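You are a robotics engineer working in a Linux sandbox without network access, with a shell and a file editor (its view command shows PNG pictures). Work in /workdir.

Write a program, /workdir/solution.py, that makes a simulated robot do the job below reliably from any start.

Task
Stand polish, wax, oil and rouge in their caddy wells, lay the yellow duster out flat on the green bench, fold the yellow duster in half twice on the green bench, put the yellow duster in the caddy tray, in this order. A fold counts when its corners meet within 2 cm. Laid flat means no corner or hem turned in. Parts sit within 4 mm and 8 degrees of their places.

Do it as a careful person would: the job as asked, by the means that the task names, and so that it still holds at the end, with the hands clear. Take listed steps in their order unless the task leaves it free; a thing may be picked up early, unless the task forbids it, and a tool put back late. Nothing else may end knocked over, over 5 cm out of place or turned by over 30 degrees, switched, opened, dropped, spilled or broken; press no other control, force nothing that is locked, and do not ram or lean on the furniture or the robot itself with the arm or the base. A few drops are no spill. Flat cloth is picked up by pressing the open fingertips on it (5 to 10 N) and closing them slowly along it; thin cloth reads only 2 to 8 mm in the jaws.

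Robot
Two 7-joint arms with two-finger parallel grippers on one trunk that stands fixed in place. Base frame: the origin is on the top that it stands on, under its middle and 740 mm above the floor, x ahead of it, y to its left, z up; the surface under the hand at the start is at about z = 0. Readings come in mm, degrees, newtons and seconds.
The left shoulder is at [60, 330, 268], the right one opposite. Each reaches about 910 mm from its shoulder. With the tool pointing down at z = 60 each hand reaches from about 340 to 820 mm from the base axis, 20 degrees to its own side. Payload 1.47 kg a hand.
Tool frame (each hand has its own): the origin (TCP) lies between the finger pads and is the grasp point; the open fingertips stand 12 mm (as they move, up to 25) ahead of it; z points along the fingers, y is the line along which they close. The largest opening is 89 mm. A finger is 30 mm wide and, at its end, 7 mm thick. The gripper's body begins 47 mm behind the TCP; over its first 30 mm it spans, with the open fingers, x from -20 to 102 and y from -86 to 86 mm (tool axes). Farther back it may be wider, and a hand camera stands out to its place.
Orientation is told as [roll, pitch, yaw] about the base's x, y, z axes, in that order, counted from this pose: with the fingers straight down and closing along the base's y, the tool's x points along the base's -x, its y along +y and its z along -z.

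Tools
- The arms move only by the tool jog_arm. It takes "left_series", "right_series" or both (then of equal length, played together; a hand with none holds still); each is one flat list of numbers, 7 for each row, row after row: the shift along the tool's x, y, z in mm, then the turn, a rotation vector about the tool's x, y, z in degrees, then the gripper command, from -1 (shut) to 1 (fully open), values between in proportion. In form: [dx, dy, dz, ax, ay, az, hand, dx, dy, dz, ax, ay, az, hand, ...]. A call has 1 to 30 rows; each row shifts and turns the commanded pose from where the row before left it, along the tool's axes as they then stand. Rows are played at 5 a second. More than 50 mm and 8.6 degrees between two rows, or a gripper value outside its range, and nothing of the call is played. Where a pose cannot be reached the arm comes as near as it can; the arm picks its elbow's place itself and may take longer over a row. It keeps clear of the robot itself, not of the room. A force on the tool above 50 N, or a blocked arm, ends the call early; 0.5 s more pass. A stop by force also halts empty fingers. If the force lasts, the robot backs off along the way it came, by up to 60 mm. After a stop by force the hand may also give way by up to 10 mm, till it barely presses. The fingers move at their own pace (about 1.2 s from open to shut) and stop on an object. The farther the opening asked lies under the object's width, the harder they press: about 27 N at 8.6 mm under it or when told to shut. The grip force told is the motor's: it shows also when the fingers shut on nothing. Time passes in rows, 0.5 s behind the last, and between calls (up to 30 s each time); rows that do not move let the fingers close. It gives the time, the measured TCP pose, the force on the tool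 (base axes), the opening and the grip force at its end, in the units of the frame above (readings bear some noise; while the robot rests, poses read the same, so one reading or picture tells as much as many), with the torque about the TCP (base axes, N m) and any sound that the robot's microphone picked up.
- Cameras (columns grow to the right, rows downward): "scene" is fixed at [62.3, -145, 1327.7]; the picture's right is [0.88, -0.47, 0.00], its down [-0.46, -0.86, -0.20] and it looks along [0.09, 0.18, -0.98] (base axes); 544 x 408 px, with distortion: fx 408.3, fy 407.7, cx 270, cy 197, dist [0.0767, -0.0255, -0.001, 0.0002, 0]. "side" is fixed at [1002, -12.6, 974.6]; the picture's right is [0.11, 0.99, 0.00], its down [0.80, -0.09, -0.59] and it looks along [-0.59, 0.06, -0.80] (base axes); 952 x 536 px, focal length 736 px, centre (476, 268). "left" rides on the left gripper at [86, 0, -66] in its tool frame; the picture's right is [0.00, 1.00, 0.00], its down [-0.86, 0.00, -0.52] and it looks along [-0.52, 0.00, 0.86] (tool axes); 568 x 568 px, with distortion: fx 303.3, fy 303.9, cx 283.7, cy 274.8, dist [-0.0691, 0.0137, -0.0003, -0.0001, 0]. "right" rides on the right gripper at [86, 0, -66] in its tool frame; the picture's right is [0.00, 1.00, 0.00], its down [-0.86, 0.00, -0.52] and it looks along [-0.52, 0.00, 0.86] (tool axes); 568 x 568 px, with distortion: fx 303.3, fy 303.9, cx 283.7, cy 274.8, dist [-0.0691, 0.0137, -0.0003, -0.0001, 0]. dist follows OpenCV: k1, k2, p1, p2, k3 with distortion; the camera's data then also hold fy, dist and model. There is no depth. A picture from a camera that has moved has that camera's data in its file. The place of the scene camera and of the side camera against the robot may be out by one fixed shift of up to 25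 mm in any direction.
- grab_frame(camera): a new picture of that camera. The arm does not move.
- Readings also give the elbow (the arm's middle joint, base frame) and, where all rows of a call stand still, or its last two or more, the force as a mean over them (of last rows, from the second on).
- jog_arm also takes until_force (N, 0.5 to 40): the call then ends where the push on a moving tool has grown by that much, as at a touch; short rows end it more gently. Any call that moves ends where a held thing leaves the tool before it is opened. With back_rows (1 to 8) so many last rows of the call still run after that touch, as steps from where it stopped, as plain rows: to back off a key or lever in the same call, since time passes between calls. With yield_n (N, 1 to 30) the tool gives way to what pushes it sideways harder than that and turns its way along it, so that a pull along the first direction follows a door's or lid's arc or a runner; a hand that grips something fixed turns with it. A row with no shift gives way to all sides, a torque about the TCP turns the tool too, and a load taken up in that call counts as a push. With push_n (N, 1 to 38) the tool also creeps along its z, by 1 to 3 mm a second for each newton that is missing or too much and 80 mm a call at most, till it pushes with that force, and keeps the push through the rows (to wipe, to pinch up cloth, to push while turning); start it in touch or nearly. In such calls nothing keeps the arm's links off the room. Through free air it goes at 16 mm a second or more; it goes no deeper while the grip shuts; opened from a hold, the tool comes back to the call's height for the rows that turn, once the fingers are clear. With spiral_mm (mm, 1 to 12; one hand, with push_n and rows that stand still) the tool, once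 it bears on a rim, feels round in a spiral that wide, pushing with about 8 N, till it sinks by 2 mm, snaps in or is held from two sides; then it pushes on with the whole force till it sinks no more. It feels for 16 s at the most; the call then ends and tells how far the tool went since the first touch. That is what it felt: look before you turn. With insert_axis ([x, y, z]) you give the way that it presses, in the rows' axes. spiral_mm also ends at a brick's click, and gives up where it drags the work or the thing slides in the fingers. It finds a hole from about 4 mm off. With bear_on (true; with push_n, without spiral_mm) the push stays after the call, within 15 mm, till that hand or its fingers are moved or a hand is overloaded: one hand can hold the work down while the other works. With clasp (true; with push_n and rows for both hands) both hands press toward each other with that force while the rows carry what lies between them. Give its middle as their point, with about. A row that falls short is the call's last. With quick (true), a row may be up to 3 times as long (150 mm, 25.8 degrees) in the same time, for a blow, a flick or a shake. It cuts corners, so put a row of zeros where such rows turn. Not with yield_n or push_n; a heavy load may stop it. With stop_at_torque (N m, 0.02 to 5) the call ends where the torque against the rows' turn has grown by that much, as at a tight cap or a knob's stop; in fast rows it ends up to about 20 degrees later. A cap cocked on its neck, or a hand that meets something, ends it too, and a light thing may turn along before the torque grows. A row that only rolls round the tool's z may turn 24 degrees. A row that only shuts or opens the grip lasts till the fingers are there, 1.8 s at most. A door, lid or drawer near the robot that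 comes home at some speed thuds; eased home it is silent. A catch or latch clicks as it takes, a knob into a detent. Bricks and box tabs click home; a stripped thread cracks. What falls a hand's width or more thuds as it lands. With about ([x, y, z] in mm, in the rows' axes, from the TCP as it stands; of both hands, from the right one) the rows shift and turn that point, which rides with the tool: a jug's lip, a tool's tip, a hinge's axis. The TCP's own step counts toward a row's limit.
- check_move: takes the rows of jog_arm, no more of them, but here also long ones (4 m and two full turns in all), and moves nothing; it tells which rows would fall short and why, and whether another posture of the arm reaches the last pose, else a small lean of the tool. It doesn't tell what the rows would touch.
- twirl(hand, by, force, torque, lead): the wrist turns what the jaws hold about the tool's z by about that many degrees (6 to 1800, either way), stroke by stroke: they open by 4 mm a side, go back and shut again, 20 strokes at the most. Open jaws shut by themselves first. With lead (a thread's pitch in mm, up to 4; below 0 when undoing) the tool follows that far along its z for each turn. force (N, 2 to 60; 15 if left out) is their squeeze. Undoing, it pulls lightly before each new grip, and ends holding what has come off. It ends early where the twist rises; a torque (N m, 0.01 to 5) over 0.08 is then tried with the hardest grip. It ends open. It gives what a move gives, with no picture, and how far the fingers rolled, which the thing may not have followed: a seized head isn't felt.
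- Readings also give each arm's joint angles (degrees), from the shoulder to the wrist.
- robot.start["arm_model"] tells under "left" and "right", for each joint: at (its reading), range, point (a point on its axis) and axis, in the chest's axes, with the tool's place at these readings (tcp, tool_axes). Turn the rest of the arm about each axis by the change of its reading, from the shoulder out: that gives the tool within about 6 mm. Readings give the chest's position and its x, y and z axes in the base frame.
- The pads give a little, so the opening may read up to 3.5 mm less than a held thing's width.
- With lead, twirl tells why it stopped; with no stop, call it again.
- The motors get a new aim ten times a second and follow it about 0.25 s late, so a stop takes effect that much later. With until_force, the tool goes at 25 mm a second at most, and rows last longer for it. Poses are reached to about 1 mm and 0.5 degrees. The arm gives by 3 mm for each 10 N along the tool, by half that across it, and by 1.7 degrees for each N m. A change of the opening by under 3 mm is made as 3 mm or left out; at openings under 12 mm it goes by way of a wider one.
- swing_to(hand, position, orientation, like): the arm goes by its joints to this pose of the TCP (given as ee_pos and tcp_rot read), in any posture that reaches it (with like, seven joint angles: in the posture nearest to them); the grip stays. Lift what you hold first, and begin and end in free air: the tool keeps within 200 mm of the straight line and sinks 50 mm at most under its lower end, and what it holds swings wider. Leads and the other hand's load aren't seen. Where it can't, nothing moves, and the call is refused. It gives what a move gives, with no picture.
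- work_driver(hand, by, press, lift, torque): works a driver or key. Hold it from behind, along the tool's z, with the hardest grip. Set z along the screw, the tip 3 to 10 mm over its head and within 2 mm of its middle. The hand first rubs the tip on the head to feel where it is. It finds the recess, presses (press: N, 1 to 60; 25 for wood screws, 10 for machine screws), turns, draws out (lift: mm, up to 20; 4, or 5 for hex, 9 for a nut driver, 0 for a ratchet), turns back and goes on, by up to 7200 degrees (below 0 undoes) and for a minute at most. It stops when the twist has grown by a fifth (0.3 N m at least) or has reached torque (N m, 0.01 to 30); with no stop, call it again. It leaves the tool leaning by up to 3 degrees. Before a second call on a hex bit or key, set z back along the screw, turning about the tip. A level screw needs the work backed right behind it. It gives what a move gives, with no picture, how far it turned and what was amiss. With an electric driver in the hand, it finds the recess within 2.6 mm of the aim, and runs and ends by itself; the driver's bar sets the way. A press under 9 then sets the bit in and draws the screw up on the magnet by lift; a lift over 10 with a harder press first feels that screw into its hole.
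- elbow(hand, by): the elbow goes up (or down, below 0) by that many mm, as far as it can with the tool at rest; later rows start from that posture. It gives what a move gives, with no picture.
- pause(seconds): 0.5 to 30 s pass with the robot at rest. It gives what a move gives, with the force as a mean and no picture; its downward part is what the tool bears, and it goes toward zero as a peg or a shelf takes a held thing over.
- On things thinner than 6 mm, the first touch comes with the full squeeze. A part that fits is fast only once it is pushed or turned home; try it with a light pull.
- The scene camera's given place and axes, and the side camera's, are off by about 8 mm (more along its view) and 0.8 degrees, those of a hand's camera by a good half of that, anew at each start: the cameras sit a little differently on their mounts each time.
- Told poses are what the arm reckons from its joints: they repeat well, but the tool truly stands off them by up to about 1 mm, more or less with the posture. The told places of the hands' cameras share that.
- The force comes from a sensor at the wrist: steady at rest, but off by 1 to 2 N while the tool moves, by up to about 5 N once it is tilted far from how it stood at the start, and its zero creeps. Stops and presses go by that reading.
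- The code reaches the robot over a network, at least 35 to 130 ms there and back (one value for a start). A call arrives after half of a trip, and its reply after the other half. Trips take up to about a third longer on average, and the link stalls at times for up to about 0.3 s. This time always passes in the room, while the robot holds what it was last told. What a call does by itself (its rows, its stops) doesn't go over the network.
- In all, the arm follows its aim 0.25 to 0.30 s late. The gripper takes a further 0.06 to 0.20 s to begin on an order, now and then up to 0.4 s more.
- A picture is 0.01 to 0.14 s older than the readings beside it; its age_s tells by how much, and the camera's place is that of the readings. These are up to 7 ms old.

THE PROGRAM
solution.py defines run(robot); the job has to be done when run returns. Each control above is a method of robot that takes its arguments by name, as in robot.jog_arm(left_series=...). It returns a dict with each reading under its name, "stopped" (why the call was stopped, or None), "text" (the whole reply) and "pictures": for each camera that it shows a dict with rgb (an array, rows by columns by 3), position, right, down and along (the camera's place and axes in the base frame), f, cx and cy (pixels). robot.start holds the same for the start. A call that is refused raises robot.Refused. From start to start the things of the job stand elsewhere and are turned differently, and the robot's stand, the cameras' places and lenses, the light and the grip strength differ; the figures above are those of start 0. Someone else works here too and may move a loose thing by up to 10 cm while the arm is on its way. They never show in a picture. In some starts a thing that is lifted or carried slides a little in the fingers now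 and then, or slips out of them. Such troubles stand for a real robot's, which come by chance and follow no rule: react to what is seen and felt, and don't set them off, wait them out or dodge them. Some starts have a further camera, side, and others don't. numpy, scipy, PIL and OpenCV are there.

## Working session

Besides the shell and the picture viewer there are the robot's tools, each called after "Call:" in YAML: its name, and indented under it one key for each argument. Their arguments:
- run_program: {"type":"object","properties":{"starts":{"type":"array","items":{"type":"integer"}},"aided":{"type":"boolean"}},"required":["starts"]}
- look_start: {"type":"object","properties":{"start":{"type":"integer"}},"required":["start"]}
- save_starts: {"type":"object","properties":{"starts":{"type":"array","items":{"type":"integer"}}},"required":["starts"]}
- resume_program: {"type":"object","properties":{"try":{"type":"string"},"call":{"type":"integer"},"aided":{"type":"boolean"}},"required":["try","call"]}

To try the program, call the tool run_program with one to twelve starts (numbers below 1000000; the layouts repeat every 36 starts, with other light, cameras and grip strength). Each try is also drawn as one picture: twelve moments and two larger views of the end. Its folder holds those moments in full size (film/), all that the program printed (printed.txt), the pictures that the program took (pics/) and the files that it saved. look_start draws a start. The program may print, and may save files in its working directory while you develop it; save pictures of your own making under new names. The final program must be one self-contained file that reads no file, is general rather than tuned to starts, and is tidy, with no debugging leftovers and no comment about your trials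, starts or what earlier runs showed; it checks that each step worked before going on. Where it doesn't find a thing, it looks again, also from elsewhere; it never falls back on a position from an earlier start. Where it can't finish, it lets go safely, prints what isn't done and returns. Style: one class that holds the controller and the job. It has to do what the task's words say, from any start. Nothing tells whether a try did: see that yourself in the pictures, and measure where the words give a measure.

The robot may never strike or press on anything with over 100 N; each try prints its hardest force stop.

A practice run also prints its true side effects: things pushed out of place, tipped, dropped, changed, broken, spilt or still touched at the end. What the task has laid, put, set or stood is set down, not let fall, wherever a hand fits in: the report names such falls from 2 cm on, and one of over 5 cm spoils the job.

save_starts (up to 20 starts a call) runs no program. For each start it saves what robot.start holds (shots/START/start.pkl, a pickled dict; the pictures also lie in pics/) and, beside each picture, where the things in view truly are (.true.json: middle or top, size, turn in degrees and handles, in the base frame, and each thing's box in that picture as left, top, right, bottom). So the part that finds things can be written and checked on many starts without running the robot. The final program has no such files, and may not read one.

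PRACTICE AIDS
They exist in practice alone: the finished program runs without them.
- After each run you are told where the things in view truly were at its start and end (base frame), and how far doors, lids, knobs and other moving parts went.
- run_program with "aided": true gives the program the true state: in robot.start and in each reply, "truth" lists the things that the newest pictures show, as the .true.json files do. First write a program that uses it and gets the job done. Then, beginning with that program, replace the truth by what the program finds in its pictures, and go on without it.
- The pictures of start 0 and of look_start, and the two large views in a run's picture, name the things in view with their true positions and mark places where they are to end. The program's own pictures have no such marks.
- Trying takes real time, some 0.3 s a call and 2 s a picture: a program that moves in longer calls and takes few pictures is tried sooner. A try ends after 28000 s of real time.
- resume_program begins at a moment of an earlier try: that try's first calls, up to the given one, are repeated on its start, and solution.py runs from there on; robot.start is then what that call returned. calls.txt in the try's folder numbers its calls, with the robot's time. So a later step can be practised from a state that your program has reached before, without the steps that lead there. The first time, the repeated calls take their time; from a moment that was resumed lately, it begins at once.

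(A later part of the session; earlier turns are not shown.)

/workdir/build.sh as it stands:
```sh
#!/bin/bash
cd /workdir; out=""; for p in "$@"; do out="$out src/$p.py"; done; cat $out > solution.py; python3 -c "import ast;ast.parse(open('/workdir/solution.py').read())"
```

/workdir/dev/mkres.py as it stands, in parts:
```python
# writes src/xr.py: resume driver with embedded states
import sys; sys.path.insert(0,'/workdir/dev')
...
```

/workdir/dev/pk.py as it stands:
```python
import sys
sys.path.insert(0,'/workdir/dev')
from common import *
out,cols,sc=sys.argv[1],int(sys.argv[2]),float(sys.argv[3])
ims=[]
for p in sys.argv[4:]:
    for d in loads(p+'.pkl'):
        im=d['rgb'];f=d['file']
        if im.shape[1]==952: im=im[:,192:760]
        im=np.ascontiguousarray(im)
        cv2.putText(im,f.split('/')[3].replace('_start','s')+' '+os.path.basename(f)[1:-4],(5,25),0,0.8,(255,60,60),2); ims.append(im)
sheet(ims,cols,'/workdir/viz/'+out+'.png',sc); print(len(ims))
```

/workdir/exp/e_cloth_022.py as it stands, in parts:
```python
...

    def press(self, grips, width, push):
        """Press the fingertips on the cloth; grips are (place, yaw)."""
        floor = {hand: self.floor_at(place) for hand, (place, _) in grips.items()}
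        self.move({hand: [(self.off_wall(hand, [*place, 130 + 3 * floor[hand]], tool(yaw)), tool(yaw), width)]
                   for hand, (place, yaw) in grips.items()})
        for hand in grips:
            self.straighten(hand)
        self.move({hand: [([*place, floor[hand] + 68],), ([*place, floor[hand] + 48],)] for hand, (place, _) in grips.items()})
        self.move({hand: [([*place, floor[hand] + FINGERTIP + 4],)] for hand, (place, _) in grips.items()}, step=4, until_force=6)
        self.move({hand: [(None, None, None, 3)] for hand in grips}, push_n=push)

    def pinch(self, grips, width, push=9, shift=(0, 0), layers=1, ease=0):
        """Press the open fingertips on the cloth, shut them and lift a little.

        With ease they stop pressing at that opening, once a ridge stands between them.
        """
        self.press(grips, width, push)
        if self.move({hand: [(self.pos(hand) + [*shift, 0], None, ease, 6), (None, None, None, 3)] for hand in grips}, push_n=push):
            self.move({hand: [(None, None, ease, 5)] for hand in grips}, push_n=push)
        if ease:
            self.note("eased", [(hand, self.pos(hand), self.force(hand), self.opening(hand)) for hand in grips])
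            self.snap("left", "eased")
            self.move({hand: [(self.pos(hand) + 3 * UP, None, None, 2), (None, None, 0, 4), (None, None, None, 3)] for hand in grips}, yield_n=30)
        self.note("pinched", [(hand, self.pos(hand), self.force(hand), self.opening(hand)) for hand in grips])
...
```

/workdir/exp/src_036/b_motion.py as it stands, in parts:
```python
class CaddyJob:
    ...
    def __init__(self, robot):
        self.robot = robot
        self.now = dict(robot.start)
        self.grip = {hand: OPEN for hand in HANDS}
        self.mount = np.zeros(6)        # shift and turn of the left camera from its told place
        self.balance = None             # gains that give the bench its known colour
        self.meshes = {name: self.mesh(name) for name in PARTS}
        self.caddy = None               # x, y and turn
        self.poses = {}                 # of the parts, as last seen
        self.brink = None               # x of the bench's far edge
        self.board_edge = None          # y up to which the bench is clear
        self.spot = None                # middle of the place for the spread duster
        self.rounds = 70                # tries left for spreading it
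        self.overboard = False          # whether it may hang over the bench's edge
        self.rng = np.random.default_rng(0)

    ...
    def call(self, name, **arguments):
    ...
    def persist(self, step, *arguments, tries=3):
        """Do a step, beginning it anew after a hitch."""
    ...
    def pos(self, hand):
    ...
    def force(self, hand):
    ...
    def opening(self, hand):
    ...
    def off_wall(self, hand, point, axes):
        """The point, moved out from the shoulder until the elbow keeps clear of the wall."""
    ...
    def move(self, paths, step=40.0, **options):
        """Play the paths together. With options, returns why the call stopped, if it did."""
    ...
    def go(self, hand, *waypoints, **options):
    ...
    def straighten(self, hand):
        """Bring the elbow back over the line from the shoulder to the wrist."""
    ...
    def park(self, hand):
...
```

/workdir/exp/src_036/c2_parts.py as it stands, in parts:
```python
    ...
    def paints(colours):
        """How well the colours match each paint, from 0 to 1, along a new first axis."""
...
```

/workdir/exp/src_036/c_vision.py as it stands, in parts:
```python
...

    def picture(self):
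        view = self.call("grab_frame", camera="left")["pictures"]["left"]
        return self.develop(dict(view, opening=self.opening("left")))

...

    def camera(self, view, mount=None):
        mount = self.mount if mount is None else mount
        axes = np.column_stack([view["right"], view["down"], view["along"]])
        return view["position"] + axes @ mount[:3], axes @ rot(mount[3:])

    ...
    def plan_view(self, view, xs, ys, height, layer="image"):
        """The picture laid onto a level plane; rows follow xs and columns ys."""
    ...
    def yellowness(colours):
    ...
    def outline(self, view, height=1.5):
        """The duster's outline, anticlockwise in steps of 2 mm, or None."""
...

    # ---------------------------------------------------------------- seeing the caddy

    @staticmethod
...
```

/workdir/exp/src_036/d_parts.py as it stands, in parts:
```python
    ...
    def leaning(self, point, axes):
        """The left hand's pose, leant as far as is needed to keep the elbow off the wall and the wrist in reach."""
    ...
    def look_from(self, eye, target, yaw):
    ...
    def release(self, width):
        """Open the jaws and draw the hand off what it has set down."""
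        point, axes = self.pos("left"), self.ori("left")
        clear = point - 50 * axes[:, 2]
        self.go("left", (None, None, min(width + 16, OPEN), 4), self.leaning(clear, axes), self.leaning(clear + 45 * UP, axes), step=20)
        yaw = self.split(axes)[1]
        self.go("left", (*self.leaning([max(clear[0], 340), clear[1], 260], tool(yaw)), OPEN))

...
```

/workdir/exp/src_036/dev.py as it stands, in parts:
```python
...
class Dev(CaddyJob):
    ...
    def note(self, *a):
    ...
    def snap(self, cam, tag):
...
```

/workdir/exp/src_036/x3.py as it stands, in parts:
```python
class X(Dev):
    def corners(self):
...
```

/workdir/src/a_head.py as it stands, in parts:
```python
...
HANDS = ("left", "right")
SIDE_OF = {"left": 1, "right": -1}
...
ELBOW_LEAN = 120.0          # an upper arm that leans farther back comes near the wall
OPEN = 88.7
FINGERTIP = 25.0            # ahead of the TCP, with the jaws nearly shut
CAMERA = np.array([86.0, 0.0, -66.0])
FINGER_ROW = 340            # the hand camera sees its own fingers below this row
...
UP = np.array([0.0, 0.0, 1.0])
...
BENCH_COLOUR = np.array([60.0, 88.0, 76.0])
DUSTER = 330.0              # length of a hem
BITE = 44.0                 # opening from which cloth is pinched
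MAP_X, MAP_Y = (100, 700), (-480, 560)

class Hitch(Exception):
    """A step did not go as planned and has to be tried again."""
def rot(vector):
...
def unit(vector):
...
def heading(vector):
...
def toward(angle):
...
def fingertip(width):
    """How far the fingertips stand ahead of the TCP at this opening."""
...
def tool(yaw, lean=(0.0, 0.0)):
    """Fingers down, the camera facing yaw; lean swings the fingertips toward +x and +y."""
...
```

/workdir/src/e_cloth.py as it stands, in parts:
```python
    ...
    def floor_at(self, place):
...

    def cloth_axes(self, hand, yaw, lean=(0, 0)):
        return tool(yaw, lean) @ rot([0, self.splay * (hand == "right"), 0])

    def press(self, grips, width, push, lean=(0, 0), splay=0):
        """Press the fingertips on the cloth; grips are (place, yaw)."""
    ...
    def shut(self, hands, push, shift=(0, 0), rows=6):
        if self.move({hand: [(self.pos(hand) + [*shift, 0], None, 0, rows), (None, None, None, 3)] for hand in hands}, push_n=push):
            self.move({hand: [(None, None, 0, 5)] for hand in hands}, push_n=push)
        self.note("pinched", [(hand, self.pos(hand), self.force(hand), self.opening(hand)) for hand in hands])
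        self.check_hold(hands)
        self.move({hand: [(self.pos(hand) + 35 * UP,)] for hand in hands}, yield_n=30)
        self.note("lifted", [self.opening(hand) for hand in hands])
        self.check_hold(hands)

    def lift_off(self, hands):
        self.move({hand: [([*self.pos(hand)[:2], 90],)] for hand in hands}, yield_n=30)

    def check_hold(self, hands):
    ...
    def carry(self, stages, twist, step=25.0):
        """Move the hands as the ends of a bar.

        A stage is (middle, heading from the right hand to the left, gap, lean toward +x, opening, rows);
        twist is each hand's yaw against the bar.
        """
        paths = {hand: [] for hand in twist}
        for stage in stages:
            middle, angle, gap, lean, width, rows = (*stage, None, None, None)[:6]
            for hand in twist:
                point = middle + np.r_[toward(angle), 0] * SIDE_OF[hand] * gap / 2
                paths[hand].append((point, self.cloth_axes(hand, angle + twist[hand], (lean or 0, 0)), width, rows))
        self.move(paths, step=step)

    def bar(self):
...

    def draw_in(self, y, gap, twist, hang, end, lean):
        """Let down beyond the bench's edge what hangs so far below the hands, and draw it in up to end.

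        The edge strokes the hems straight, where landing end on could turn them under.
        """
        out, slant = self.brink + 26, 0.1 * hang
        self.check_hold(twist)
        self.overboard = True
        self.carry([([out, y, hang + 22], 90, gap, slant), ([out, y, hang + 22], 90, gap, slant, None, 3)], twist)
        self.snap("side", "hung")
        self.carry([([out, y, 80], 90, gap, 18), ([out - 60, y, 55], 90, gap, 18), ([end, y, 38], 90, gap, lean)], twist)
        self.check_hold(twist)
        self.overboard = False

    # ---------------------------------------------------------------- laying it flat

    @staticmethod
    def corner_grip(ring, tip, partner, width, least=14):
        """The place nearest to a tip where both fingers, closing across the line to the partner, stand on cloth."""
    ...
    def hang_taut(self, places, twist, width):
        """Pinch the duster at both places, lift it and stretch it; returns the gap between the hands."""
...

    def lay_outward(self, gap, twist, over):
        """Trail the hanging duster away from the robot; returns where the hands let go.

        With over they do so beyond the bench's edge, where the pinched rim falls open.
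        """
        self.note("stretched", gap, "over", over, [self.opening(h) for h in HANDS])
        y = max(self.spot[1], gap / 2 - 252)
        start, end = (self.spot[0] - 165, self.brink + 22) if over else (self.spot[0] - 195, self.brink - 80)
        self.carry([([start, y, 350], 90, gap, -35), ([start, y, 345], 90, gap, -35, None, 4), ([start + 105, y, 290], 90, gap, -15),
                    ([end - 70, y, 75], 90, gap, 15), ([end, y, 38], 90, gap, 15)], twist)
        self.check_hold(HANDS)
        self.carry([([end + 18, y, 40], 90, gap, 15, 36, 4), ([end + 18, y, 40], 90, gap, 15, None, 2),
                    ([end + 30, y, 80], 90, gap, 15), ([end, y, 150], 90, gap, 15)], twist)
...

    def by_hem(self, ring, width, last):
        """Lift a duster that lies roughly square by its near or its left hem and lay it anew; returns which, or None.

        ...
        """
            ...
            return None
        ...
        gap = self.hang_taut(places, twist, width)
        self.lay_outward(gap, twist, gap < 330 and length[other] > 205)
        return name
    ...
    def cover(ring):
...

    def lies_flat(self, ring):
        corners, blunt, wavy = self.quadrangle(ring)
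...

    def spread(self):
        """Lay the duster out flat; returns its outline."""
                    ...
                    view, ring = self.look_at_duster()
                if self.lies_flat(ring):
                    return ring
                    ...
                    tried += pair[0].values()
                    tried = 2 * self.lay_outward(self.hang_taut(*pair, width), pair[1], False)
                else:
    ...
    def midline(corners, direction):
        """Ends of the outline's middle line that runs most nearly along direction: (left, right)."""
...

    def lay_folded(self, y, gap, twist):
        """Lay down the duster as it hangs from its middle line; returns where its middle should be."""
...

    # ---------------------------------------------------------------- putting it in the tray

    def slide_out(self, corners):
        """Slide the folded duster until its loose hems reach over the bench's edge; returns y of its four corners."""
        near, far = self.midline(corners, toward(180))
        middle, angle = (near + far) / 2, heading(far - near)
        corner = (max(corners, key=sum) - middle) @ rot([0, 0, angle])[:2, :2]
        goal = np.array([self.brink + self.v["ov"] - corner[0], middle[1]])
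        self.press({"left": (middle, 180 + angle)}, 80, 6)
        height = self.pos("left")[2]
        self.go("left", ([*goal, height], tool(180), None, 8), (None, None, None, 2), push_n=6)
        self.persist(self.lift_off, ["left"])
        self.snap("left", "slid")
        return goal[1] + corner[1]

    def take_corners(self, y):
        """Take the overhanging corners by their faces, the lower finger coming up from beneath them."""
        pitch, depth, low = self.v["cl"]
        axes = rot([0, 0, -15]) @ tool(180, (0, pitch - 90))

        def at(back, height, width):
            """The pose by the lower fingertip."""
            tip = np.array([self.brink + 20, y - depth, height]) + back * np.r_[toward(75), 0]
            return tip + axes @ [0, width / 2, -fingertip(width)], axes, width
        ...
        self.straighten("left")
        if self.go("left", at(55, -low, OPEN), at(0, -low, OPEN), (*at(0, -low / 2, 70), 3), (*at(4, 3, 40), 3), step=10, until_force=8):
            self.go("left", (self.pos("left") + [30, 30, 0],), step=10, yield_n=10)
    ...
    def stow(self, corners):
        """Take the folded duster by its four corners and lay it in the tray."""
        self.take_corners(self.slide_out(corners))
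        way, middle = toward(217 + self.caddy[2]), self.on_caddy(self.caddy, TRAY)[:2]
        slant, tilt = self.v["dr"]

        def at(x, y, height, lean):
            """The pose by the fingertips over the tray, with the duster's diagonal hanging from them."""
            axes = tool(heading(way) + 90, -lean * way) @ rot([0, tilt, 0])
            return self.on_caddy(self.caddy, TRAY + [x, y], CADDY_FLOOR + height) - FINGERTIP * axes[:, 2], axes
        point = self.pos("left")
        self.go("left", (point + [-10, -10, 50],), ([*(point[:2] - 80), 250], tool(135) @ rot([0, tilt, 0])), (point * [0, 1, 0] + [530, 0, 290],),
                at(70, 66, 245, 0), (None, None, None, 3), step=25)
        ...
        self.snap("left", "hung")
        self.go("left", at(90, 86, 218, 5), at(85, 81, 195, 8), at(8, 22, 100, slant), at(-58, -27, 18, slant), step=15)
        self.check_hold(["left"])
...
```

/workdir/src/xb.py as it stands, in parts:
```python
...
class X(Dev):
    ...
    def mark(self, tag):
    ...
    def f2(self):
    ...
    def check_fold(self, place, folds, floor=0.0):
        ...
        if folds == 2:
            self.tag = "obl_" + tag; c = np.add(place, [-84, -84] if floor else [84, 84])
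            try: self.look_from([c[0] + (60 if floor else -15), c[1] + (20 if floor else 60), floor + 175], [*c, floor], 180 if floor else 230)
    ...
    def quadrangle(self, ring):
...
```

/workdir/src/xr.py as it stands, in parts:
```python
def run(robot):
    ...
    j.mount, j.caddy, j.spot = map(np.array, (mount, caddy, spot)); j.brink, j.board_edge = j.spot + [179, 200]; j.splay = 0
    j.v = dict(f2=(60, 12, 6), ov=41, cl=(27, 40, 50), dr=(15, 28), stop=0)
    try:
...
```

```bash
cd /workdir; mkdir -p exp/src_041; cp src/*.py exp/src_041/; python3 - <<'EOF'
import re
def sub(path, old, new, count=1):
    s=open(path).read(); assert s.count(old)>=1, (path, old); open(path,'w').write(s.replace(old,new,count))
def between(path, a, b, new):
    s=open(path).read(); i=s.index(a); k=s.index(b,i); open(path,'w').write(s[:i]+new+s[k:])
E='src/e_cloth.py'; V='src/c_vision.py'; H='src/a_head.py'; B='src/b_motion.py'; D='src/d_parts.py'

# --- pictures of either camera
between(V,'    def picture(self):','    def camera(self, view','''    def picture(self, camera="left"):
        view = self.call("grab_frame", camera=camera)["pictures"][camera]
        return self.develop(dict(view, opening=self.opening("left")), camera)

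    def develop(self, view, camera="left"):
        image = cv2.GaussianBlur(view["rgb"].astype(np.float32), (0, 0), 0.7)
        if camera not in self.balance:
            upper = image[:FINGER_ROW].reshape(-1, 3)
            bench = upper[(upper[:, 1] > 1.12 * upper[:, 0]) & (upper[:, 1] > 0.97 * upper[:, 2])]
            self.balance[camera] = (BENCH_COLOUR / np.median(bench, 0)).astype(np.float32)
        image *= self.balance[camera]
        return dict(view, image=image, **{f"paint {k}": share for k, share in enumerate(self.paints(image[:FINGER_ROW]))})

''')
sub(H,'self.balance = None             # gains that give the bench its known colour','self.balance = {}               # each camera\'s gains that give the bench its known colour')
sub(V,'''    # ---------------------------------------------------------------- seeing the caddy
''','''    def roughness(self, view, ring, height):
        """The deepest shading within the outline, in per cent: pleats and curled corners show by it."""
        low, high = ring.min(0) - 12, ring.max(0) + 12
        light = np.log(self.plan_view(view, *map(np.arange, low, high), height)[..., :2].sum(-1) + 1)
        inside = cv2.fillPoly(np.zeros_like(light), [np.rint((ring - low)[:, ::-1]).astype(np.int32)], 1)
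        inside = cv2.erode(inside, np.ones((9, 9), np.uint8))
        fine, coarse = (cv2.GaussianBlur(light * inside, (0, 0), blur) / (cv2.GaussianBlur(inside, (0, 0), blur) + 1e-6) for blur in (1.5, 8))
        return 100 * np.sort(np.abs(fine - coarse) * inside, None)[-30]

    def hem_to_brink(self, y):
        """How far the duster reaches back from the bench's edge near y, as seen from overhead; 0 if it is hidden."""
        colours = self.plan_view(self.picture("scene"), np.arange(150, 740), np.arange(y - 50, y + 50), 0)
        yellow = cv2.erode((self.yellowness(colours) > 0.45).astype(np.uint8), np.ones((7, 7), np.uint8)) > 0
        bench = (self.yellowness(colours) > 0.45) | (colours[..., 1] > 1.22 * colours[..., 0])
        brink = np.argmax(np.cumsum(2 * bench - 1, 0), 0)
        return np.median((brink - np.argmax(yellow, 0)) * yellow.any(0))

    # ---------------------------------------------------------------- seeing the caddy
''')

# --- posture
sub(B,'''    @staticmethod
    def viewpoint(''','''    def untangle(self, hand):
        """Swing an arm whose shoulder or wrist has turned over back into its usual posture."""
        joints = self.now[hand + "_joint angles"]
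        if abs(joints[2]) > 95 or abs(joints[4]) > 110 or joints[5] < 0:
            self.note("untangle", hand, joints)
            self.go(hand, ([*self.pos(hand)[:2], max(self.pos(hand)[2], 300)],), yield_n=30)
            self.call("swing_to", hand=hand, position=self.park(hand)[0], orientation=[0, 0, 180], like=USUAL_JOINTS)

    @staticmethod
    def viewpoint(''')
sub(H,'OPEN = 88.7\n','USUAL_JOINTS = [0, -35, 0, 130, 0, 80, 0]\nOPEN = 88.7\n')
sub(D,'self.go("left", (None, None, min(width + 16, OPEN), 4), self.leaning(clear, axes), self.leaning(clear + 45 * UP, axes), step=20)',
      'self.go("left", (None, None, min(width + 16, OPEN), 4), (point + 8 * UP,), self.leaning(clear, axes), self.leaning(clear + 40 * UP, axes), step=20)')
sub(D,'clear = point - 50 * axes[:, 2]','clear = point - 50 * axes[:, 2] + 8 * UP')

# --- cloth handling
between(E,'    def cloth_axes(self','    def lift_off(self','''    def press(self, grips, width, push):
        """Press the fingertips on the cloth; grips are (place, yaw)."""
        floor = {hand: self.floor_at(place) for hand, (place, _) in grips.items()}
        self.move({hand: [(self.off_wall(hand, [*place, 130 + 3 * floor[hand]], tool(yaw)), tool(yaw), width)]
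                   for hand, (place, yaw) in grips.items()})
        for hand in grips:
            self.straighten(hand)
        self.move({hand: [([*place, floor[hand] + 68],), ([*place, floor[hand] + 48],)] for hand, (place, _) in grips.items()})
        self.move({hand: [([*place, floor[hand] + fingertip(width) + 5],)] for hand, (place, _) in grips.items()}, step=4, until_force=6)
        self.move({hand: [(None, None, None, 3)] for hand in grips}, push_n=push)

    def pinch(self, grips, width):
        """Press the open fingertips on the cloth, shut them and lift a little."""
        self.press(grips, width, 9)
        if self.move({hand: [(None, None, 0, 6), (None, None, None, 3)] for hand in grips}, push_n=9):
            self.move({hand: [(None, None, 0, 5)] for hand in grips}, push_n=9)
        self.note("pinched", [(hand, self.pos(hand), self.force(hand), self.opening(hand)) for hand in grips])
        self.check_hold(grips)
        self.move({hand: [(self.pos(hand) + 35 * UP,)] for hand in grips}, yield_n=30)
        self.note("lifted", [self.opening(hand) for hand in grips])
        self.check_hold(grips)

''')
sub(E,'''                  yield_n=30)

    def carry(self, stages, twist, step=25.0):''','''                  yield_n=30)
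        for hand in HANDS:
            self.untangle(hand)

    def carry(self, stages, twist, tilt=0, step=25.0):''')
sub(E,"        twist is each hand's yaw against the bar.\n","        twist is each hand's yaw against the bar, and tilt swings its fingertips toward its camera.\n")
sub(E,'self.cloth_axes(hand, angle + twist[hand], (lean or 0, 0))','tool(angle + twist[hand], (lean or 0, 0)) @ rot([0, tilt, 0])')
between(E,'    def draw_in(self','    # ---------------------------------------------------------------- laying it flat','')
between(E,'    def lay_outward(self','    def by_hem(self','''    def lay_outward(self, gap, twist, length=None):
        """Trail the hanging duster away from the robot; returns where the hands let go.

        If at least that length trails, they go on toward the bench's edge, beyond which the pinched rim
        falls open, as far as leaves enough on the bench to hold the rest.
        """
        y, end = max(self.spot[1], gap / 2 - 252), self.brink - 80
        start = self.spot[0] - (195 if length is None else 170)
        self.carry([([start, y, 350], 90, gap, -35), ([start, y, 345], 90, gap, -35, None, 4), ([start + 105, y, 290], 90, gap, -15),
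                    ([end - 70, y, 75], 90, gap, 15), ([end, y, 38], 90, gap, 15)], twist)
        seen = None
        if length is not None:
            self.mark("trail")
            seen = self.hem_to_brink(y)
            end += np.clip(max(seen, length + 70) - SAFE_LENGTH, 0, 100)
            self.carry([([end, y, 38], 90, gap, 15)], twist)
        self.note("stretched", gap, "over", length is not None, [self.opening(h) for h in HANDS], "length", length, "seen", seen, "end", end - self.brink)
        self.check_hold(HANDS)
        self.carry([([end + 18, y, 40], 90, gap, 15, 36, 4), ([end + 18, y, 40], 90, gap, 15, None, 2),
                    ([end + 30, y, 80], 90, gap, 15), ([end, y, 150], 90, gap, 15)], twist)
        return [np.array([end + 15, y + side * (gap / 2 + 15)]) for side in (1, -1)]

''')
sub(E,'self.lay_outward(gap, twist, gap < 330 and length[other] > 205)','self.lay_outward(gap, twist, min(length[other], np.linalg.norm(corners[3] - corners[0 if name == "left" else 2 - 2])) - 65)')
EOF
grep -n "hems = {" -B6 -A14 src/e_cloth.py
```

```text
238-        """
239-        corners, _, wavy = self.quadrangle(ring)
240-        if wavy > 50 or self.cover(ring) < 0.45:
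241-            return None
242-        corners = np.roll(corners, -np.argmax((corners + np.roll(corners, -1, 0))[:, 1]), 0)
243-        blunt = np.linalg.norm(ring[:, None] - corners, axis=2).min(0)
244:        hems = {"left": [0, 1], "near": [1, 2]}
245-        length = {name: np.linalg.norm(np.subtract(*corners[ends])) for name, ends in hems.items()}
246-        worth = {name: length[name] - 2 * blunt[ends].sum() - 25 * last[-2:].count(name) + self.rng.uniform(0, 15) for name, ends in hems.items()}
247-        name, other = sorted(hems, key=worth.get, reverse=True)
248-        places = {hand: self.corner_grip(ring, *corners[hems[name]][::SIDE_OF[hand]], width, 44 if length[name] > 270 else 14) for hand in HANDS}
249-        twist = self.twist_for(places, width)
250-        if not twist:
251-            return None
252-        self.note("pair", name, places, twist, "width", width, length, worth)
253-        gap = self.hang_taut(places, twist, width)
254-        self.lay_outward(gap, twist, gap < 330 and length[other] > 205)
255-        return name
256-
257-    def haul_in(self, ring):
258-        """Slide a duster that reaches over the bench's edge or the board to its place; returns the shift, or None."""Traceback (most recent call last):
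  File "<stdin>", line 23, in <module>
  File "<stdin>", line 3, in sub
AssertionError: ('src/a_head.py', 'self.balance = None             # gains that give the bench its known colour')
```

```bash
cd /workdir; cp exp/src_041/*.py src/; grep -n "balance\|^OPEN\|^BITE" src/a_head.py src/b_motion.py; cat > dev/ed.py <<'EOF'
def sub(path, old, new, count=1):
    s=open(path).read(); assert s.count(old)>=1, (path, old); open(path,'w').write(s.replace(old,new,count))
def between(path, a, b, new):
    s=open(path).read(); i=s.index(a); k=s.index(b,i); open(path,'w').write(s[:i]+new+s[k:])
E='/workdir/src/e_cloth.py'; V='/workdir/src/c_vision.py'; H='/workdir/src/a_head.py'; B='/workdir/src/b_motion.py'; D='/workdir/src/d_parts.py'
EOF
python3 - <<'EOF'
import sys; sys.path.insert(0,'dev')
from ed import *
between(V,'    def picture(self):','    def camera(self, view','''    def picture(self, camera="left"):
        view = self.call("grab_frame", camera=camera)["pictures"][camera]
        return self.develop(dict(view, opening=self.opening("left")), camera)

    def develop(self, view, camera="left"):
        image = cv2.GaussianBlur(view["rgb"].astype(np.float32), (0, 0), 0.7)
        if camera not in self.balance:
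            upper = image[:FINGER_ROW].reshape(-1, 3)
            bench = upper[(upper[:, 1] > 1.12 * upper[:, 0]) & (upper[:, 1] > 0.97 * upper[:, 2])]
            self.balance[camera] = (BENCH_COLOUR / np.median(bench, 0)).astype(np.float32)
        image *= self.balance[camera]
        return dict(view, image=image, **{f"paint {k}": share for k, share in enumerate(self.paints(image[:FINGER_ROW]))})

''')
sub(B,'self.balance = None             # gains that give the bench its known colour','self.balance = {}               # each camera\'s gains that give the bench its known colour')
sub(V,'''    # ---------------------------------------------------------------- seeing the caddy
''','''    def roughness(self, view, ring, height):
        """The deepest shading within the outline, in per cent: pleats and curled corners show by it."""
        low, high = ring.min(0) - 12, ring.max(0) + 12
        light = np.log(self.plan_view(view, *map(np.arange, low, high), height)[..., :2].sum(-1) + 1)
        inside = cv2.fillPoly(np.zeros_like(light), [np.rint((ring - low)[:, ::-1]).astype(np.int32)], 1)
        inside = cv2.erode(inside, np.ones((9, 9), np.uint8))
        fine, coarse = (cv2.GaussianBlur(light * inside, (0, 0), blur) / (cv2.GaussianBlur(inside, (0, 0), blur) + 1e-6) for blur in (1.5, 8))
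        return 100 * np.sort(np.abs(fine - coarse) * inside, None)[-30]

    def hem_to_brink(self, view, y):
        """How far the duster reaches back from the bench's edge near y; 0 if it is hidden."""
        colours = self.plan_view(view, np.arange(150, 740), np.arange(y - 50, y + 50), 0)
        yellow = self.yellowness(colours) > 0.45
        brink = np.argmax(np.cumsum(2 * (yellow | (colours[..., 1] > 1.22 * colours[..., 0])) - 1, 0), 0)
        yellow = cv2.erode(yellow.astype(np.uint8), np.ones((7, 7), np.uint8))
        return np.median((brink - np.argmax(yellow, 0)) * yellow.any(0))

    # ---------------------------------------------------------------- seeing the caddy
''')
sub(B,'''    @staticmethod
    def viewpoint(''','''    def untangle(self, hand):
        """Swing an arm whose shoulder or wrist has turned over back into its usual posture."""
        joints = self.now[hand + "_joint angles"]
        if abs(joints[2]) > 95 or abs(joints[4]) > 110 or joints[5] < 0:
            self.note("untangle", hand, joints)
            self.go(hand, ([*self.pos(hand)[:2], max(self.pos(hand)[2], 300)],), yield_n=30)
            self.call("swing_to", hand=hand, position=self.park(hand)[0], orientation=[0, 0, 180], like=USUAL_JOINTS)

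    @staticmethod
    def viewpoint(''')
sub(H,'OPEN = 88.7\n','USUAL_JOINTS = [0, -35, 0, 130, 0, 80, 0]\nOPEN = 88.7\n')
sub(H,'MAP_X, MAP_Y','SAFE_LENGTH = 235.0         # so much of the duster on the bench holds what hangs over the edge\nMAP_X, MAP_Y')
sub(D,'self.go("left", (None, None, min(width + 16, OPEN), 4), self.leaning(clear, axes), self.leaning(clear + 45 * UP, axes), step=20)',
      'self.go("left", (None, None, min(width + 16, OPEN), 4), (point + 8 * UP,), self.leaning(clear, axes), self.leaning(clear + 40 * UP, axes), step=20)')
sub(D,'clear = point - 50 * axes[:, 2]','clear = point - 50 * axes[:, 2] + 8 * UP')
between(E,'    def cloth_axes(self','    def lift_off(self','''    def press(self, grips, width, push):
        """Press the fingertips on the cloth; grips are (place, yaw)."""
        floor = {hand: self.floor_at(place) for hand, (place, _) in grips.items()}
        self.move({hand: [(self.off_wall(hand, [*place, 130 + 3 * floor[hand]], tool(yaw)), tool(yaw), width)]
                   for hand, (place, yaw) in grips.items()})
        for hand in grips:
            self.straighten(hand)
        self.move({hand: [([*place, floor[hand] + 68],), ([*place, floor[hand] + 48],)] for hand, (place, _) in grips.items()})
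        self.move({hand: [([*place, floor[hand] + fingertip(width) + 5],)] for hand, (place, _) in grips.items()}, step=4, until_force=6)
        self.move({hand: [(None, None, None, 3)] for hand in grips}, push_n=push)

    def pinch(self, grips, width):
        """Press the open fingertips on the cloth, shut them and lift a little."""
        self.press(grips, width, 9)
        if self.move({hand: [(None, None, 0, 6), (None, None, None, 3)] for hand in grips}, push_n=9):
            self.move({hand: [(None, None, 0, 5)] for hand in grips}, push_n=9)
        self.note("pinched", [(hand, self.pos(hand), self.force(hand), self.opening(hand)) for hand in grips])
        self.check_hold(grips)
        self.move({hand: [(self.pos(hand) + 35 * UP,)] for hand in grips}, yield_n=30)
        self.note("lifted", [self.opening(hand) for hand in grips])
        self.check_hold(grips)

''')
sub(E,'''                  yield_n=30)

    def carry(self, stages, twist, step=25.0):''','''                  yield_n=30)
        for hand in HANDS:
            self.untangle(hand)

    def carry(self, stages, twist, tilt=0, step=25.0):''')
sub(E,"        twist is each hand's yaw against the bar.\n","        twist is each hand's yaw against the bar, and tilt swings its fingertips toward its camera.\n")
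sub(E,'self.cloth_axes(hand, angle + twist[hand], (lean or 0, 0))','tool(angle + twist[hand], (lean or 0, 0)) @ rot([0, tilt, 0])')
between(E,'    def draw_in(self','    # ---------------------------------------------------------------- laying it flat','')
between(E,'    def lay_outward(self','    def by_hem(self','''    def lay_outward(self, gap, twist, length=None):
        """Trail the hanging duster away from the robot; returns where the hands let go.

        Given the length that it had, they go on toward the bench's edge, beyond which the pinched rim
        falls open, as far as leaves enough on the bench to hold the rest.
        """
        y, end = max(self.spot[1], gap / 2 - 252), self.brink - 80
        start = self.spot[0] - 185
        self.carry([([start, y, 350], 90, gap, -35), ([start, y, 345], 90, gap, -35, None, 4), ([start + 105, y, 290], 90, gap, -15),
                    ([end - 70, y, 75], 90, gap, 15), ([end, y, 38], 90, gap, 15)], twist)
        self.check_hold(HANDS)
        seen = None
        if length:
            self.mark("trail")
            seen = self.hem_to_brink(self.picture("scene"), y)
            end += np.clip(max(seen, length) - SAFE_LENGTH, 0, 100)
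            self.carry([([end, y, 38], 90, gap, 15)], twist)
        self.note("stretched", gap, "over", bool(length), [self.opening(h) for h in HANDS], "length", length, "seen", seen, "end", end - self.brink)
        self.carry([([end + 18, y, 40], 90, gap, 15, 36, 4), ([end + 18, y, 40], 90, gap, 15, None, 2),
                    ([end + 30, y, 80], 90, gap, 15), ([end, y, 150], 90, gap, 15)], twist)
        return [np.array([end + 15, y + side * (gap / 2 + 15)]) for side in (1, -1)]

''')
sub(E,'        name, other = sorted(hems, key=worth.get, reverse=True)\n','        name = max(hems, key=worth.get)\n')
sub(E,'        self.lay_outward(gap, twist, gap < 330 and length[other] > 205)\n','''        sides = np.linalg.norm(corners - np.roll(corners, -1, 0), axis=1)
        self.lay_outward(gap, twist, sides[hems[name][1]::-2].min() if gap < 330 else None)
''')
EOF
echo ok
```

```text
src/a_head.py:18:OPEN = 88.7
src/a_head.py:47:BITE = 44.0                 # opening from which cloth is pinched
src/b_motion.py:9:        self.balance = None             # gains that give the bench its known colour
ok
```

```bash
cd /workdir; python3 - <<'EOF'
import sys; sys.path.insert(0,'dev')
from ed import *
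sub(E,'sides[hems[name][1]::-2].min()','sides[hems[name][1] % 2::2].min()')
sub(E,'self.lay_outward(self.hang_taut(*pair, width), pair[1], False)','self.lay_outward(self.hang_taut(*pair, width), pair[1])')
between(E,'    def lies_flat(self','    def spread(self','''    def lies_flat(self, view, ring):
        corners, blunt, wavy = self.quadrangle(ring)
        sides, rough = np.linalg.norm(corners - np.roll(corners, 1, 0), axis=1), self.roughness(view, ring, 1.5)
        self.note("flat?", corners, sides, "blunt", blunt, "wavy", wavy, "cover", 100 * self.cover(ring), "rough", rough)
        on_bench = np.all(ring.max(0) < [self.brink + 6, self.board_edge + 2])
        return on_bench and self.cover(ring) > 1 and max(DUSTER - 4 - sides.min(), blunt - 10.5, wavy - 12, rough - 7.5) < self.leeway() / 4

    def leeway(self):
        """How much more is put up with as the tries run out."""
        return np.interp(self.rounds, (8, 35), (25, 0))

''')
sub(E,'if self.lies_flat(ring):','if self.lies_flat(view, ring):')
between(E,'    def lay_folded(self','    # ---------------------------------------------------------------- putting it in the tray','''    def lay_folded(self, y, gap, twist, hang, tilt=0):
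        """Let down beyond the bench's edge what hangs so far below the hands, draw it in and let go.

        The edge strokes the layers together, where landing end on would turn their hems under.
        """
        out, end = self.brink + 26, self.brink - hang - 7
        self.check_hold(twist)
        self.overboard = True
        self.carry([([out, y, hang + 22], 90, gap, 16), ([out, y, hang + 22], 90, gap, 16, None, 4)], twist, tilt)
        self.snap("side", "hung")
        self.carry([([out, y, 80], 90, gap, 18), ([out - 60, y, 55], 90, gap, 18), ([end, y, 38], 90, gap, 20)], twist, tilt)
        self.check_hold(twist)
        self.overboard = False
        self.carry([([end - 10, y, 40], 90, gap, 20, 40, 4), ([end - 10, y, 40], 90, gap, 20, None, 2),
                    ([end - 10, y, 75], 90, gap, 20), ([end - 10, y, 130], 90, gap, 20)], twist, tilt)
        return np.array([end + 0.4 * hang, y])

    def check_fold(self, place, folds, floor=0.0):
        """Look at the folded duster; returns its corners if its layers lie on one another."""
        view = self.look_from([place[0] - 20, place[1] + 20 * (folds == 1), floor + (440, 330)[folds - 1]], [*place, floor], 180)
        ring = self.outline(view, floor + 4 * folds)
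        if ring is None:
            raise Hitch("the duster is not where it was laid")
        (corners, blunt, wavy), rough = self.quadrangle(ring), self.roughness(view, ring, floor + 4 * folds)
        excess = np.sort(np.linalg.norm(corners - np.roll(corners, 1, 0), axis=1)) - DUSTER / np.array([2, 2, folds, folds])
        self.note("folded", corners, "excess", excess, "blunt", blunt, "wavy", wavy, "rough", rough)
        self.untidy = max(-5 - excess.min(), excess.max() - (14, 11)[folds - 1], blunt - 13, wavy - 11, rough - (8, 20)[folds - 1])
        if self.untidy > self.leeway():
            raise Hitch("the duster's corners do not meet")
        return corners

    def fold_once(self, corners):
        """Lift the duster by its middle line, so that its halves hang together, and lay it down."""
        ends = self.midline(corners, toward(90))
        line, twist = unit(ends[0] - ends[1]), {"left": 180, "right": 0}
        self.pinch({hand: (end - SIDE_OF[hand] * 14 * line, heading(line) + twist[hand]) for hand, end in zip(HANDS, ends)}, 52)
        middle, angle, gap = self.bar()
        self.carry([([*middle[:2], 200], angle, gap)], twist)
        place = self.lay_folded(self.spot[1], gap, twist, 178)
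        self.mark("fold1")
        return self.check_fold(place, 1)

    def fold_again(self, corners):
        """Lift the strip by the middle of its crease, so that all four corners hang together, and lay it down."""
        crease, hems = self.midline(corners, toward(180))
        line, (tilt, width, inset) = unit(hems - crease), self.f2()
        self.pinch({"left": (crease + inset * line, heading(line))}, width)
        point, y = self.pos("left"), self.board_edge - 165
        self.go("left", (point + [20, 0, 80],), (point * [1, 1, 0] + [70, 0, 280],), step=20)
        self.carry([([520, y, 280], 90, 0)], {"left": 0}, tilt, step=20)
        place = self.lay_folded(y, 0, {"left": 0}, 243, tilt)
        self.mark("fold2")
        return self.check_fold(place, 2)

''')
between(E,'    def slide_out(self','    def take_corners','''    def slide_out(self, corners):
        """Turn the folded duster and slide it until its loose hems reach over the bench's edge; returns y of its four corners."""
        middle = corners.mean(0)
        diagonal = corners[np.argmax(corners[:, 0])] - middle
        half = np.linalg.norm(diagonal) / np.sqrt(2)
        self.press({"left": (middle, 135 + heading(diagonal))}, 80, 6)
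        goal = np.array([self.brink + 41 - half, self.board_edge - 150, self.pos("left")[2]])
        self.go("left", (None, tool(180), None, 6), (goal, None, None, 8), (None, None, None, 2), push_n=6)
        self.persist(self.lift_off, ["left"])
        self.snap("left", "slid")
        return goal[1] + half

''')
sub(E,'''        pitch, depth, low = self.v["cl"]
        axes = rot([0, 0, -15]) @ tool(180, (0, pitch - 90))
''','''        axes = rot([0, 0, -15]) @ tool(180, (0, -63))
''')
sub(E,'y - depth, height','y - 40, height')
sub(E,'at(55, -low, OPEN), at(0, -low, OPEN), (*at(0, -low / 2, 70), 3)','at(55, -50, OPEN), at(0, -50, OPEN), (*at(0, -25, 70), 3)')
sub(E,'''        self.take_corners(self.slide_out(corners))
''','''        self.persist(self.survey)
        self.take_corners(self.slide_out(corners))
''')
sub(E,'''        slant, tilt = self.v["dr"]
''','''        tilt = rot([0, 28, 0])
''')
sub(E,'-lean * way) @ rot([0, tilt, 0])','-lean * way) @ tilt')
sub(E,'tool(135) @ rot([0, tilt, 0])','tool(135) @ tilt')
sub(E,'at(8, 22, 100, slant), at(-58, -27, 18, slant)','at(8, 22, 100, 15), at(-58, -27, 18, 15)')
sub('src/xb.py','''    def picture(self):
        v = Dev.picture(self); key''','''    def picture(self, camera="left"):
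        v = Dev.picture(self, camera); key''')
sub('src/xb.py','c = np.add(place, [-84, -84] if floor else [84, 84])','c = np.add(place, [-84, -84] if floor else [125, 20])')
sub('src/xr.py','f2=(60, 12, 6), ov=41, cl=(27, 40, 50), dr=(15, 28), stop=0','f2=(35, 52, 14), stop=0')
EOF
cat dev/dry4.py | head -70; grep -n "balance" src/*.py dev/*.py | grep -v "^src/c_vision\|^src/b_motion"
```

```text
"""Kinematic dry run of the cloth primitives on synthetic outlines."""
from load_sol import *
S=build('a_head','b_motion','c_vision','c2_parts','d_parts','e_cloth'); J=S['CaddyJob']; HANDS=S['HANDS']
class Dry:
    class Refused(Exception): pass
    def __init__(s):
        s.start=start(0); s.now=dict(s.start); s.warn={}; s.tag=''
    def jog_arm(s,until_force=None,**kw):
        for h in HANDS:
            if h+'_series' not in kw: continue
            p=np.array(s.now[h+'_ee_pos']);R=Rotation.from_euler('xyz',s.now[h+'_tcp_rot'],degrees=True).as_matrix()@DOWN
            rows=np.reshape(kw[h+'_series'],(-1,7)); assert len(rows)<=30
            if until_force==2.5: rows=rows[:2]
            j7=s.now[h+'_joint angles'][6]
            for r in rows:
                assert np.linalg.norm(r[:3])<=50 and np.linalg.norm(r[3:6])<=8.6,r
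                p=p+R@r[:3];R=R@rot(r[3:6])
                az,lean,reach=J.arm_shape(h,p,R); lean=J.elbow_lean(J,h,p,R); roll=J.roll_at(J,h,p,R)
                if lean>124 or reach>636 or reach<138 or abs(roll)>168: s.warn.setdefault((s.tag,h),[]).append((p.round().tolist(),round(lean),round(reach),round(roll)))
            s.now[h+'_joint angles']=[-S['SIDE_OF'][h]*az,0,0,0,0,0,roll]
            s.now[h+'_ee_pos']=p.tolist();s.now[h+'_tcp_rot']=Rotation.from_matrix(R@DOWN).as_euler('xyz',degrees=True).tolist();s.now[h+'_opening']=max(7,(rows[-1,6]+1)*44.35)
        s.now['stopped']=None
        return dict(s.now)
    def elbow(s,**k): return dict(s.now)
def square(c,turn,a=335,b=335):
    R=rot([0,0,turn])[:2,:2]; P=np.array([[-a,-b],[a,-b],[a,b],[-a,b]])/2@R.T+c
    return P,np.concatenate([np.linspace(p,q,int(np.linalg.norm(p-q)/2),endpoint=False) for p,q in zip(P,np.roll(P,-1,0))])
if __name__=='__main__':
  for edge in (120,70):
    r=Dry(); j=J(r); j.note=j.mark=j.snap=lambda *a:None; j.v=dict(ahead=14,w1=50,in2=13,inset=10)
    j.caddy=np.array([400,edge+231,0.]); j.brink=598; j.board_edge=edge; j.spot=np.array([584,edge-35])-165
    j.poses={n:(j.on_caddy(j.caddy,S['WELLS'][n],14),np.eye(3)) for n in S['PARTS']}
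    j.picture=lambda:None
    def cf(place,folds,floor=0.):
        j.look_from([place[0] - 20, place[1] + 20 * (folds == 1), floor + (440, 320)[folds - 1]], [*place, floor], 180)
        return square(place,0,335 if folds==1 else 168,168)[0]
    j.check_fold=cf
    home=lambda: j.look_from([j.spot[0]-15,j.spot[1]+100,560],[j.spot[0]-15,j.spot[1],0],180)
    for turn in (0,8,-8):
        P,ring=square(j.spot,turn)
        for k,nm in enumerate(('right','far','left','near')):
          for a,b in ((P[k],P[(k+1)%4]),(P[(k+1)%4],P[k])):
            pl={'left':j.corner_grip(ring,a,b,54),'right':j.corner_grip(ring,b,a,54)}; ang=(S['heading'](a-b)+90)%360-90
            if not -20<ang<200: continue
            tw=j.twist_for(pl,54); print(edge,turn,nm,round(ang),tw)
            if tw: r.tag='spread %d %s'%(turn,nm); home(); j.spread_once(ring,pl,tw,54)
        r.tag='haul%d'%turn; home(); P2,ring2=square(j.spot+[100,10],turn); ring2[:,0]=np.minimum(ring2[:,0],600); print('haul',j.haul_in(ring2))
        r.tag='f1 %d'%turn; home(); c=j.fold_once(P); r.tag='f2'; c=j.fold_again(c); r.tag='stow'; j.stow(c)
    r.tag='fetch'; home(); P,ring=square(j.caddy[:2]+[29,0],0,168,168)
    j.draw_out(ring,[dict(place=P[k],edges=[S['unit'](P[k-1]-P[k]),S['unit'](P[(k+1)%4]-P[k])],odds=.5) for k in range(4)])
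    for k,v in r.warn.items(): print(k,len(v),v[0],max(v,key=lambda w:w[2]))
dev/dry5.py:6:    ds=loads('016_start%d/p*_left_*.pkl'%s); j.balance=None; j.develop(dict(ds[2],opening=88)); q=[d for d in ds if d['tag']!='survey' and d['n']!=69]; j.mount=q[0]['mount']; j.caddy=q[0]['caddy']
```

```bash
cd /workdir; ./build.sh a_head b_motion c_vision c2_parts d_parts e_cloth dev xb xs xr; echo 'f2=(48,52,14),stop=0' > exp/queue.txt
```

```text
(no output)
```

Call:
resume_program:
  try: "025_start13"
  call: 184
  aided: true

```text
start 13: the program ran to its end; ended at 476 s after 17 calls; force stops 0; side effects: none; picture: runs/044_start13/film.png
truly, at the start (base frame, mm): small oil bottle middle [512.0, 170.0, 53.0], turned 90.0 degrees; brass polish bottle middle [366.0, 156.0, 57.0], turned -159.0 degrees; wax tin middle [533.0, 103.0, 30.0], turned -108.0 degrees; red rouge bar middle [438.0, 134.0, 44.0], turned -45.0 degrees; yellow duster middle [378.0, -71.0, 21.0], its own corners [[414.0, -21.0, 2.0], [493.0, -63.0, 1.0], [342.0, -51.0, 44.0], [289.0, -4.0, 1.0]], 22% lying open; green bench top [200.0, 195.0, 0.0], turned -90.0 degrees; caddy tray top [429.0, 351.0, 14.0], turned 90.0 degrees; oak polishing caddy middle [400.0, 351.0, 25.0], turned 90.0 degrees; polishing board middle [400.0, 295.0, 5.0], turned 90.0 degrees
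truly, at the end (base frame, mm): small oil bottle middle [291.0, 381.0, 58.0], turned -166.0 degrees; brass polish bottle middle [290.0, 266.0, 62.0], turned -9.0 degrees; wax tin middle [292.0, 328.0, 39.0], turned 55.0 degrees; red rouge bar middle [292.0, 436.0, 49.0], turned 90.0 degrees; yellow duster middle [448.0, -64.0, 4.0], its own corners [[562.0, -38.0, 1.0], [556.0, -72.0, 1.0], [559.0, -79.0, 3.0], [563.0, -65.0, 1.0]], 28% lying open; green bench top [200.0, 195.0, 0.0], turned -90.0 degrees; polishing board middle [400.0, 295.0, 5.0], turned 90.0 degrees
```

```bash
cd /workdir; cat runs/044_start13/log.txt | cut -c1-260; python3 dev/pk.py n2 5 0.65 '044_start13/p*_[ls][ei]*_[hfosucl][ubotnla][^r]*'
```

```text
[0 430s 0r] VARIANT {'f2': [48, 52, 14], 'stop': 0}
[0 430s 0r] F2 [48, 52, 14]
[5 448s 73r] pinched [['left', [415.9, -83.1, 26.7], [0.4, 1.8, 8.8], 8.6]]
[6 450s 83r] lifted [4.0]
[10 459s 153r] snap hung [[667, -64, 31], [643, -80, 35], [645, -89, 30], [652, -85, 30]] 263.0 0.1
[17 476s 214r] TRUE fold2 [[562, -38, 1], [556, -72, 1], [559, -79, 3], [563, -65, 1]] 26.0 28.0 max 41.2
[17 476s 214r] folded [[438.1, -183.3], [570.1, -64.8], [445.6, 55.4], [322.2, -62.2]] excess [2.6, 5.4, 8.0, 12.3] blunt 13.1 wavy 10.3 rough 11.699999809265137
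[17 476s 214r] CYCLE HITCH the duster's corners do not meetTraceback (most recent call last):
  File "/workdir/dev/pk.py", line 12, in <module>
    sheet(ims,cols,'/workdir/viz/'+out+'.png',sc); print(len(ims))
    ~~~~~^^^^^^^^^^^^^^^^^^^^^^^^^^^^^^^^^^^^^^^^
  File "/workdir/dev/common.py", line 11, in sheet
    h=max(i.shape[0] for i in ims); w=max(i.shape[1] for i in ims)
ValueError: max() iterable argument is empty
```

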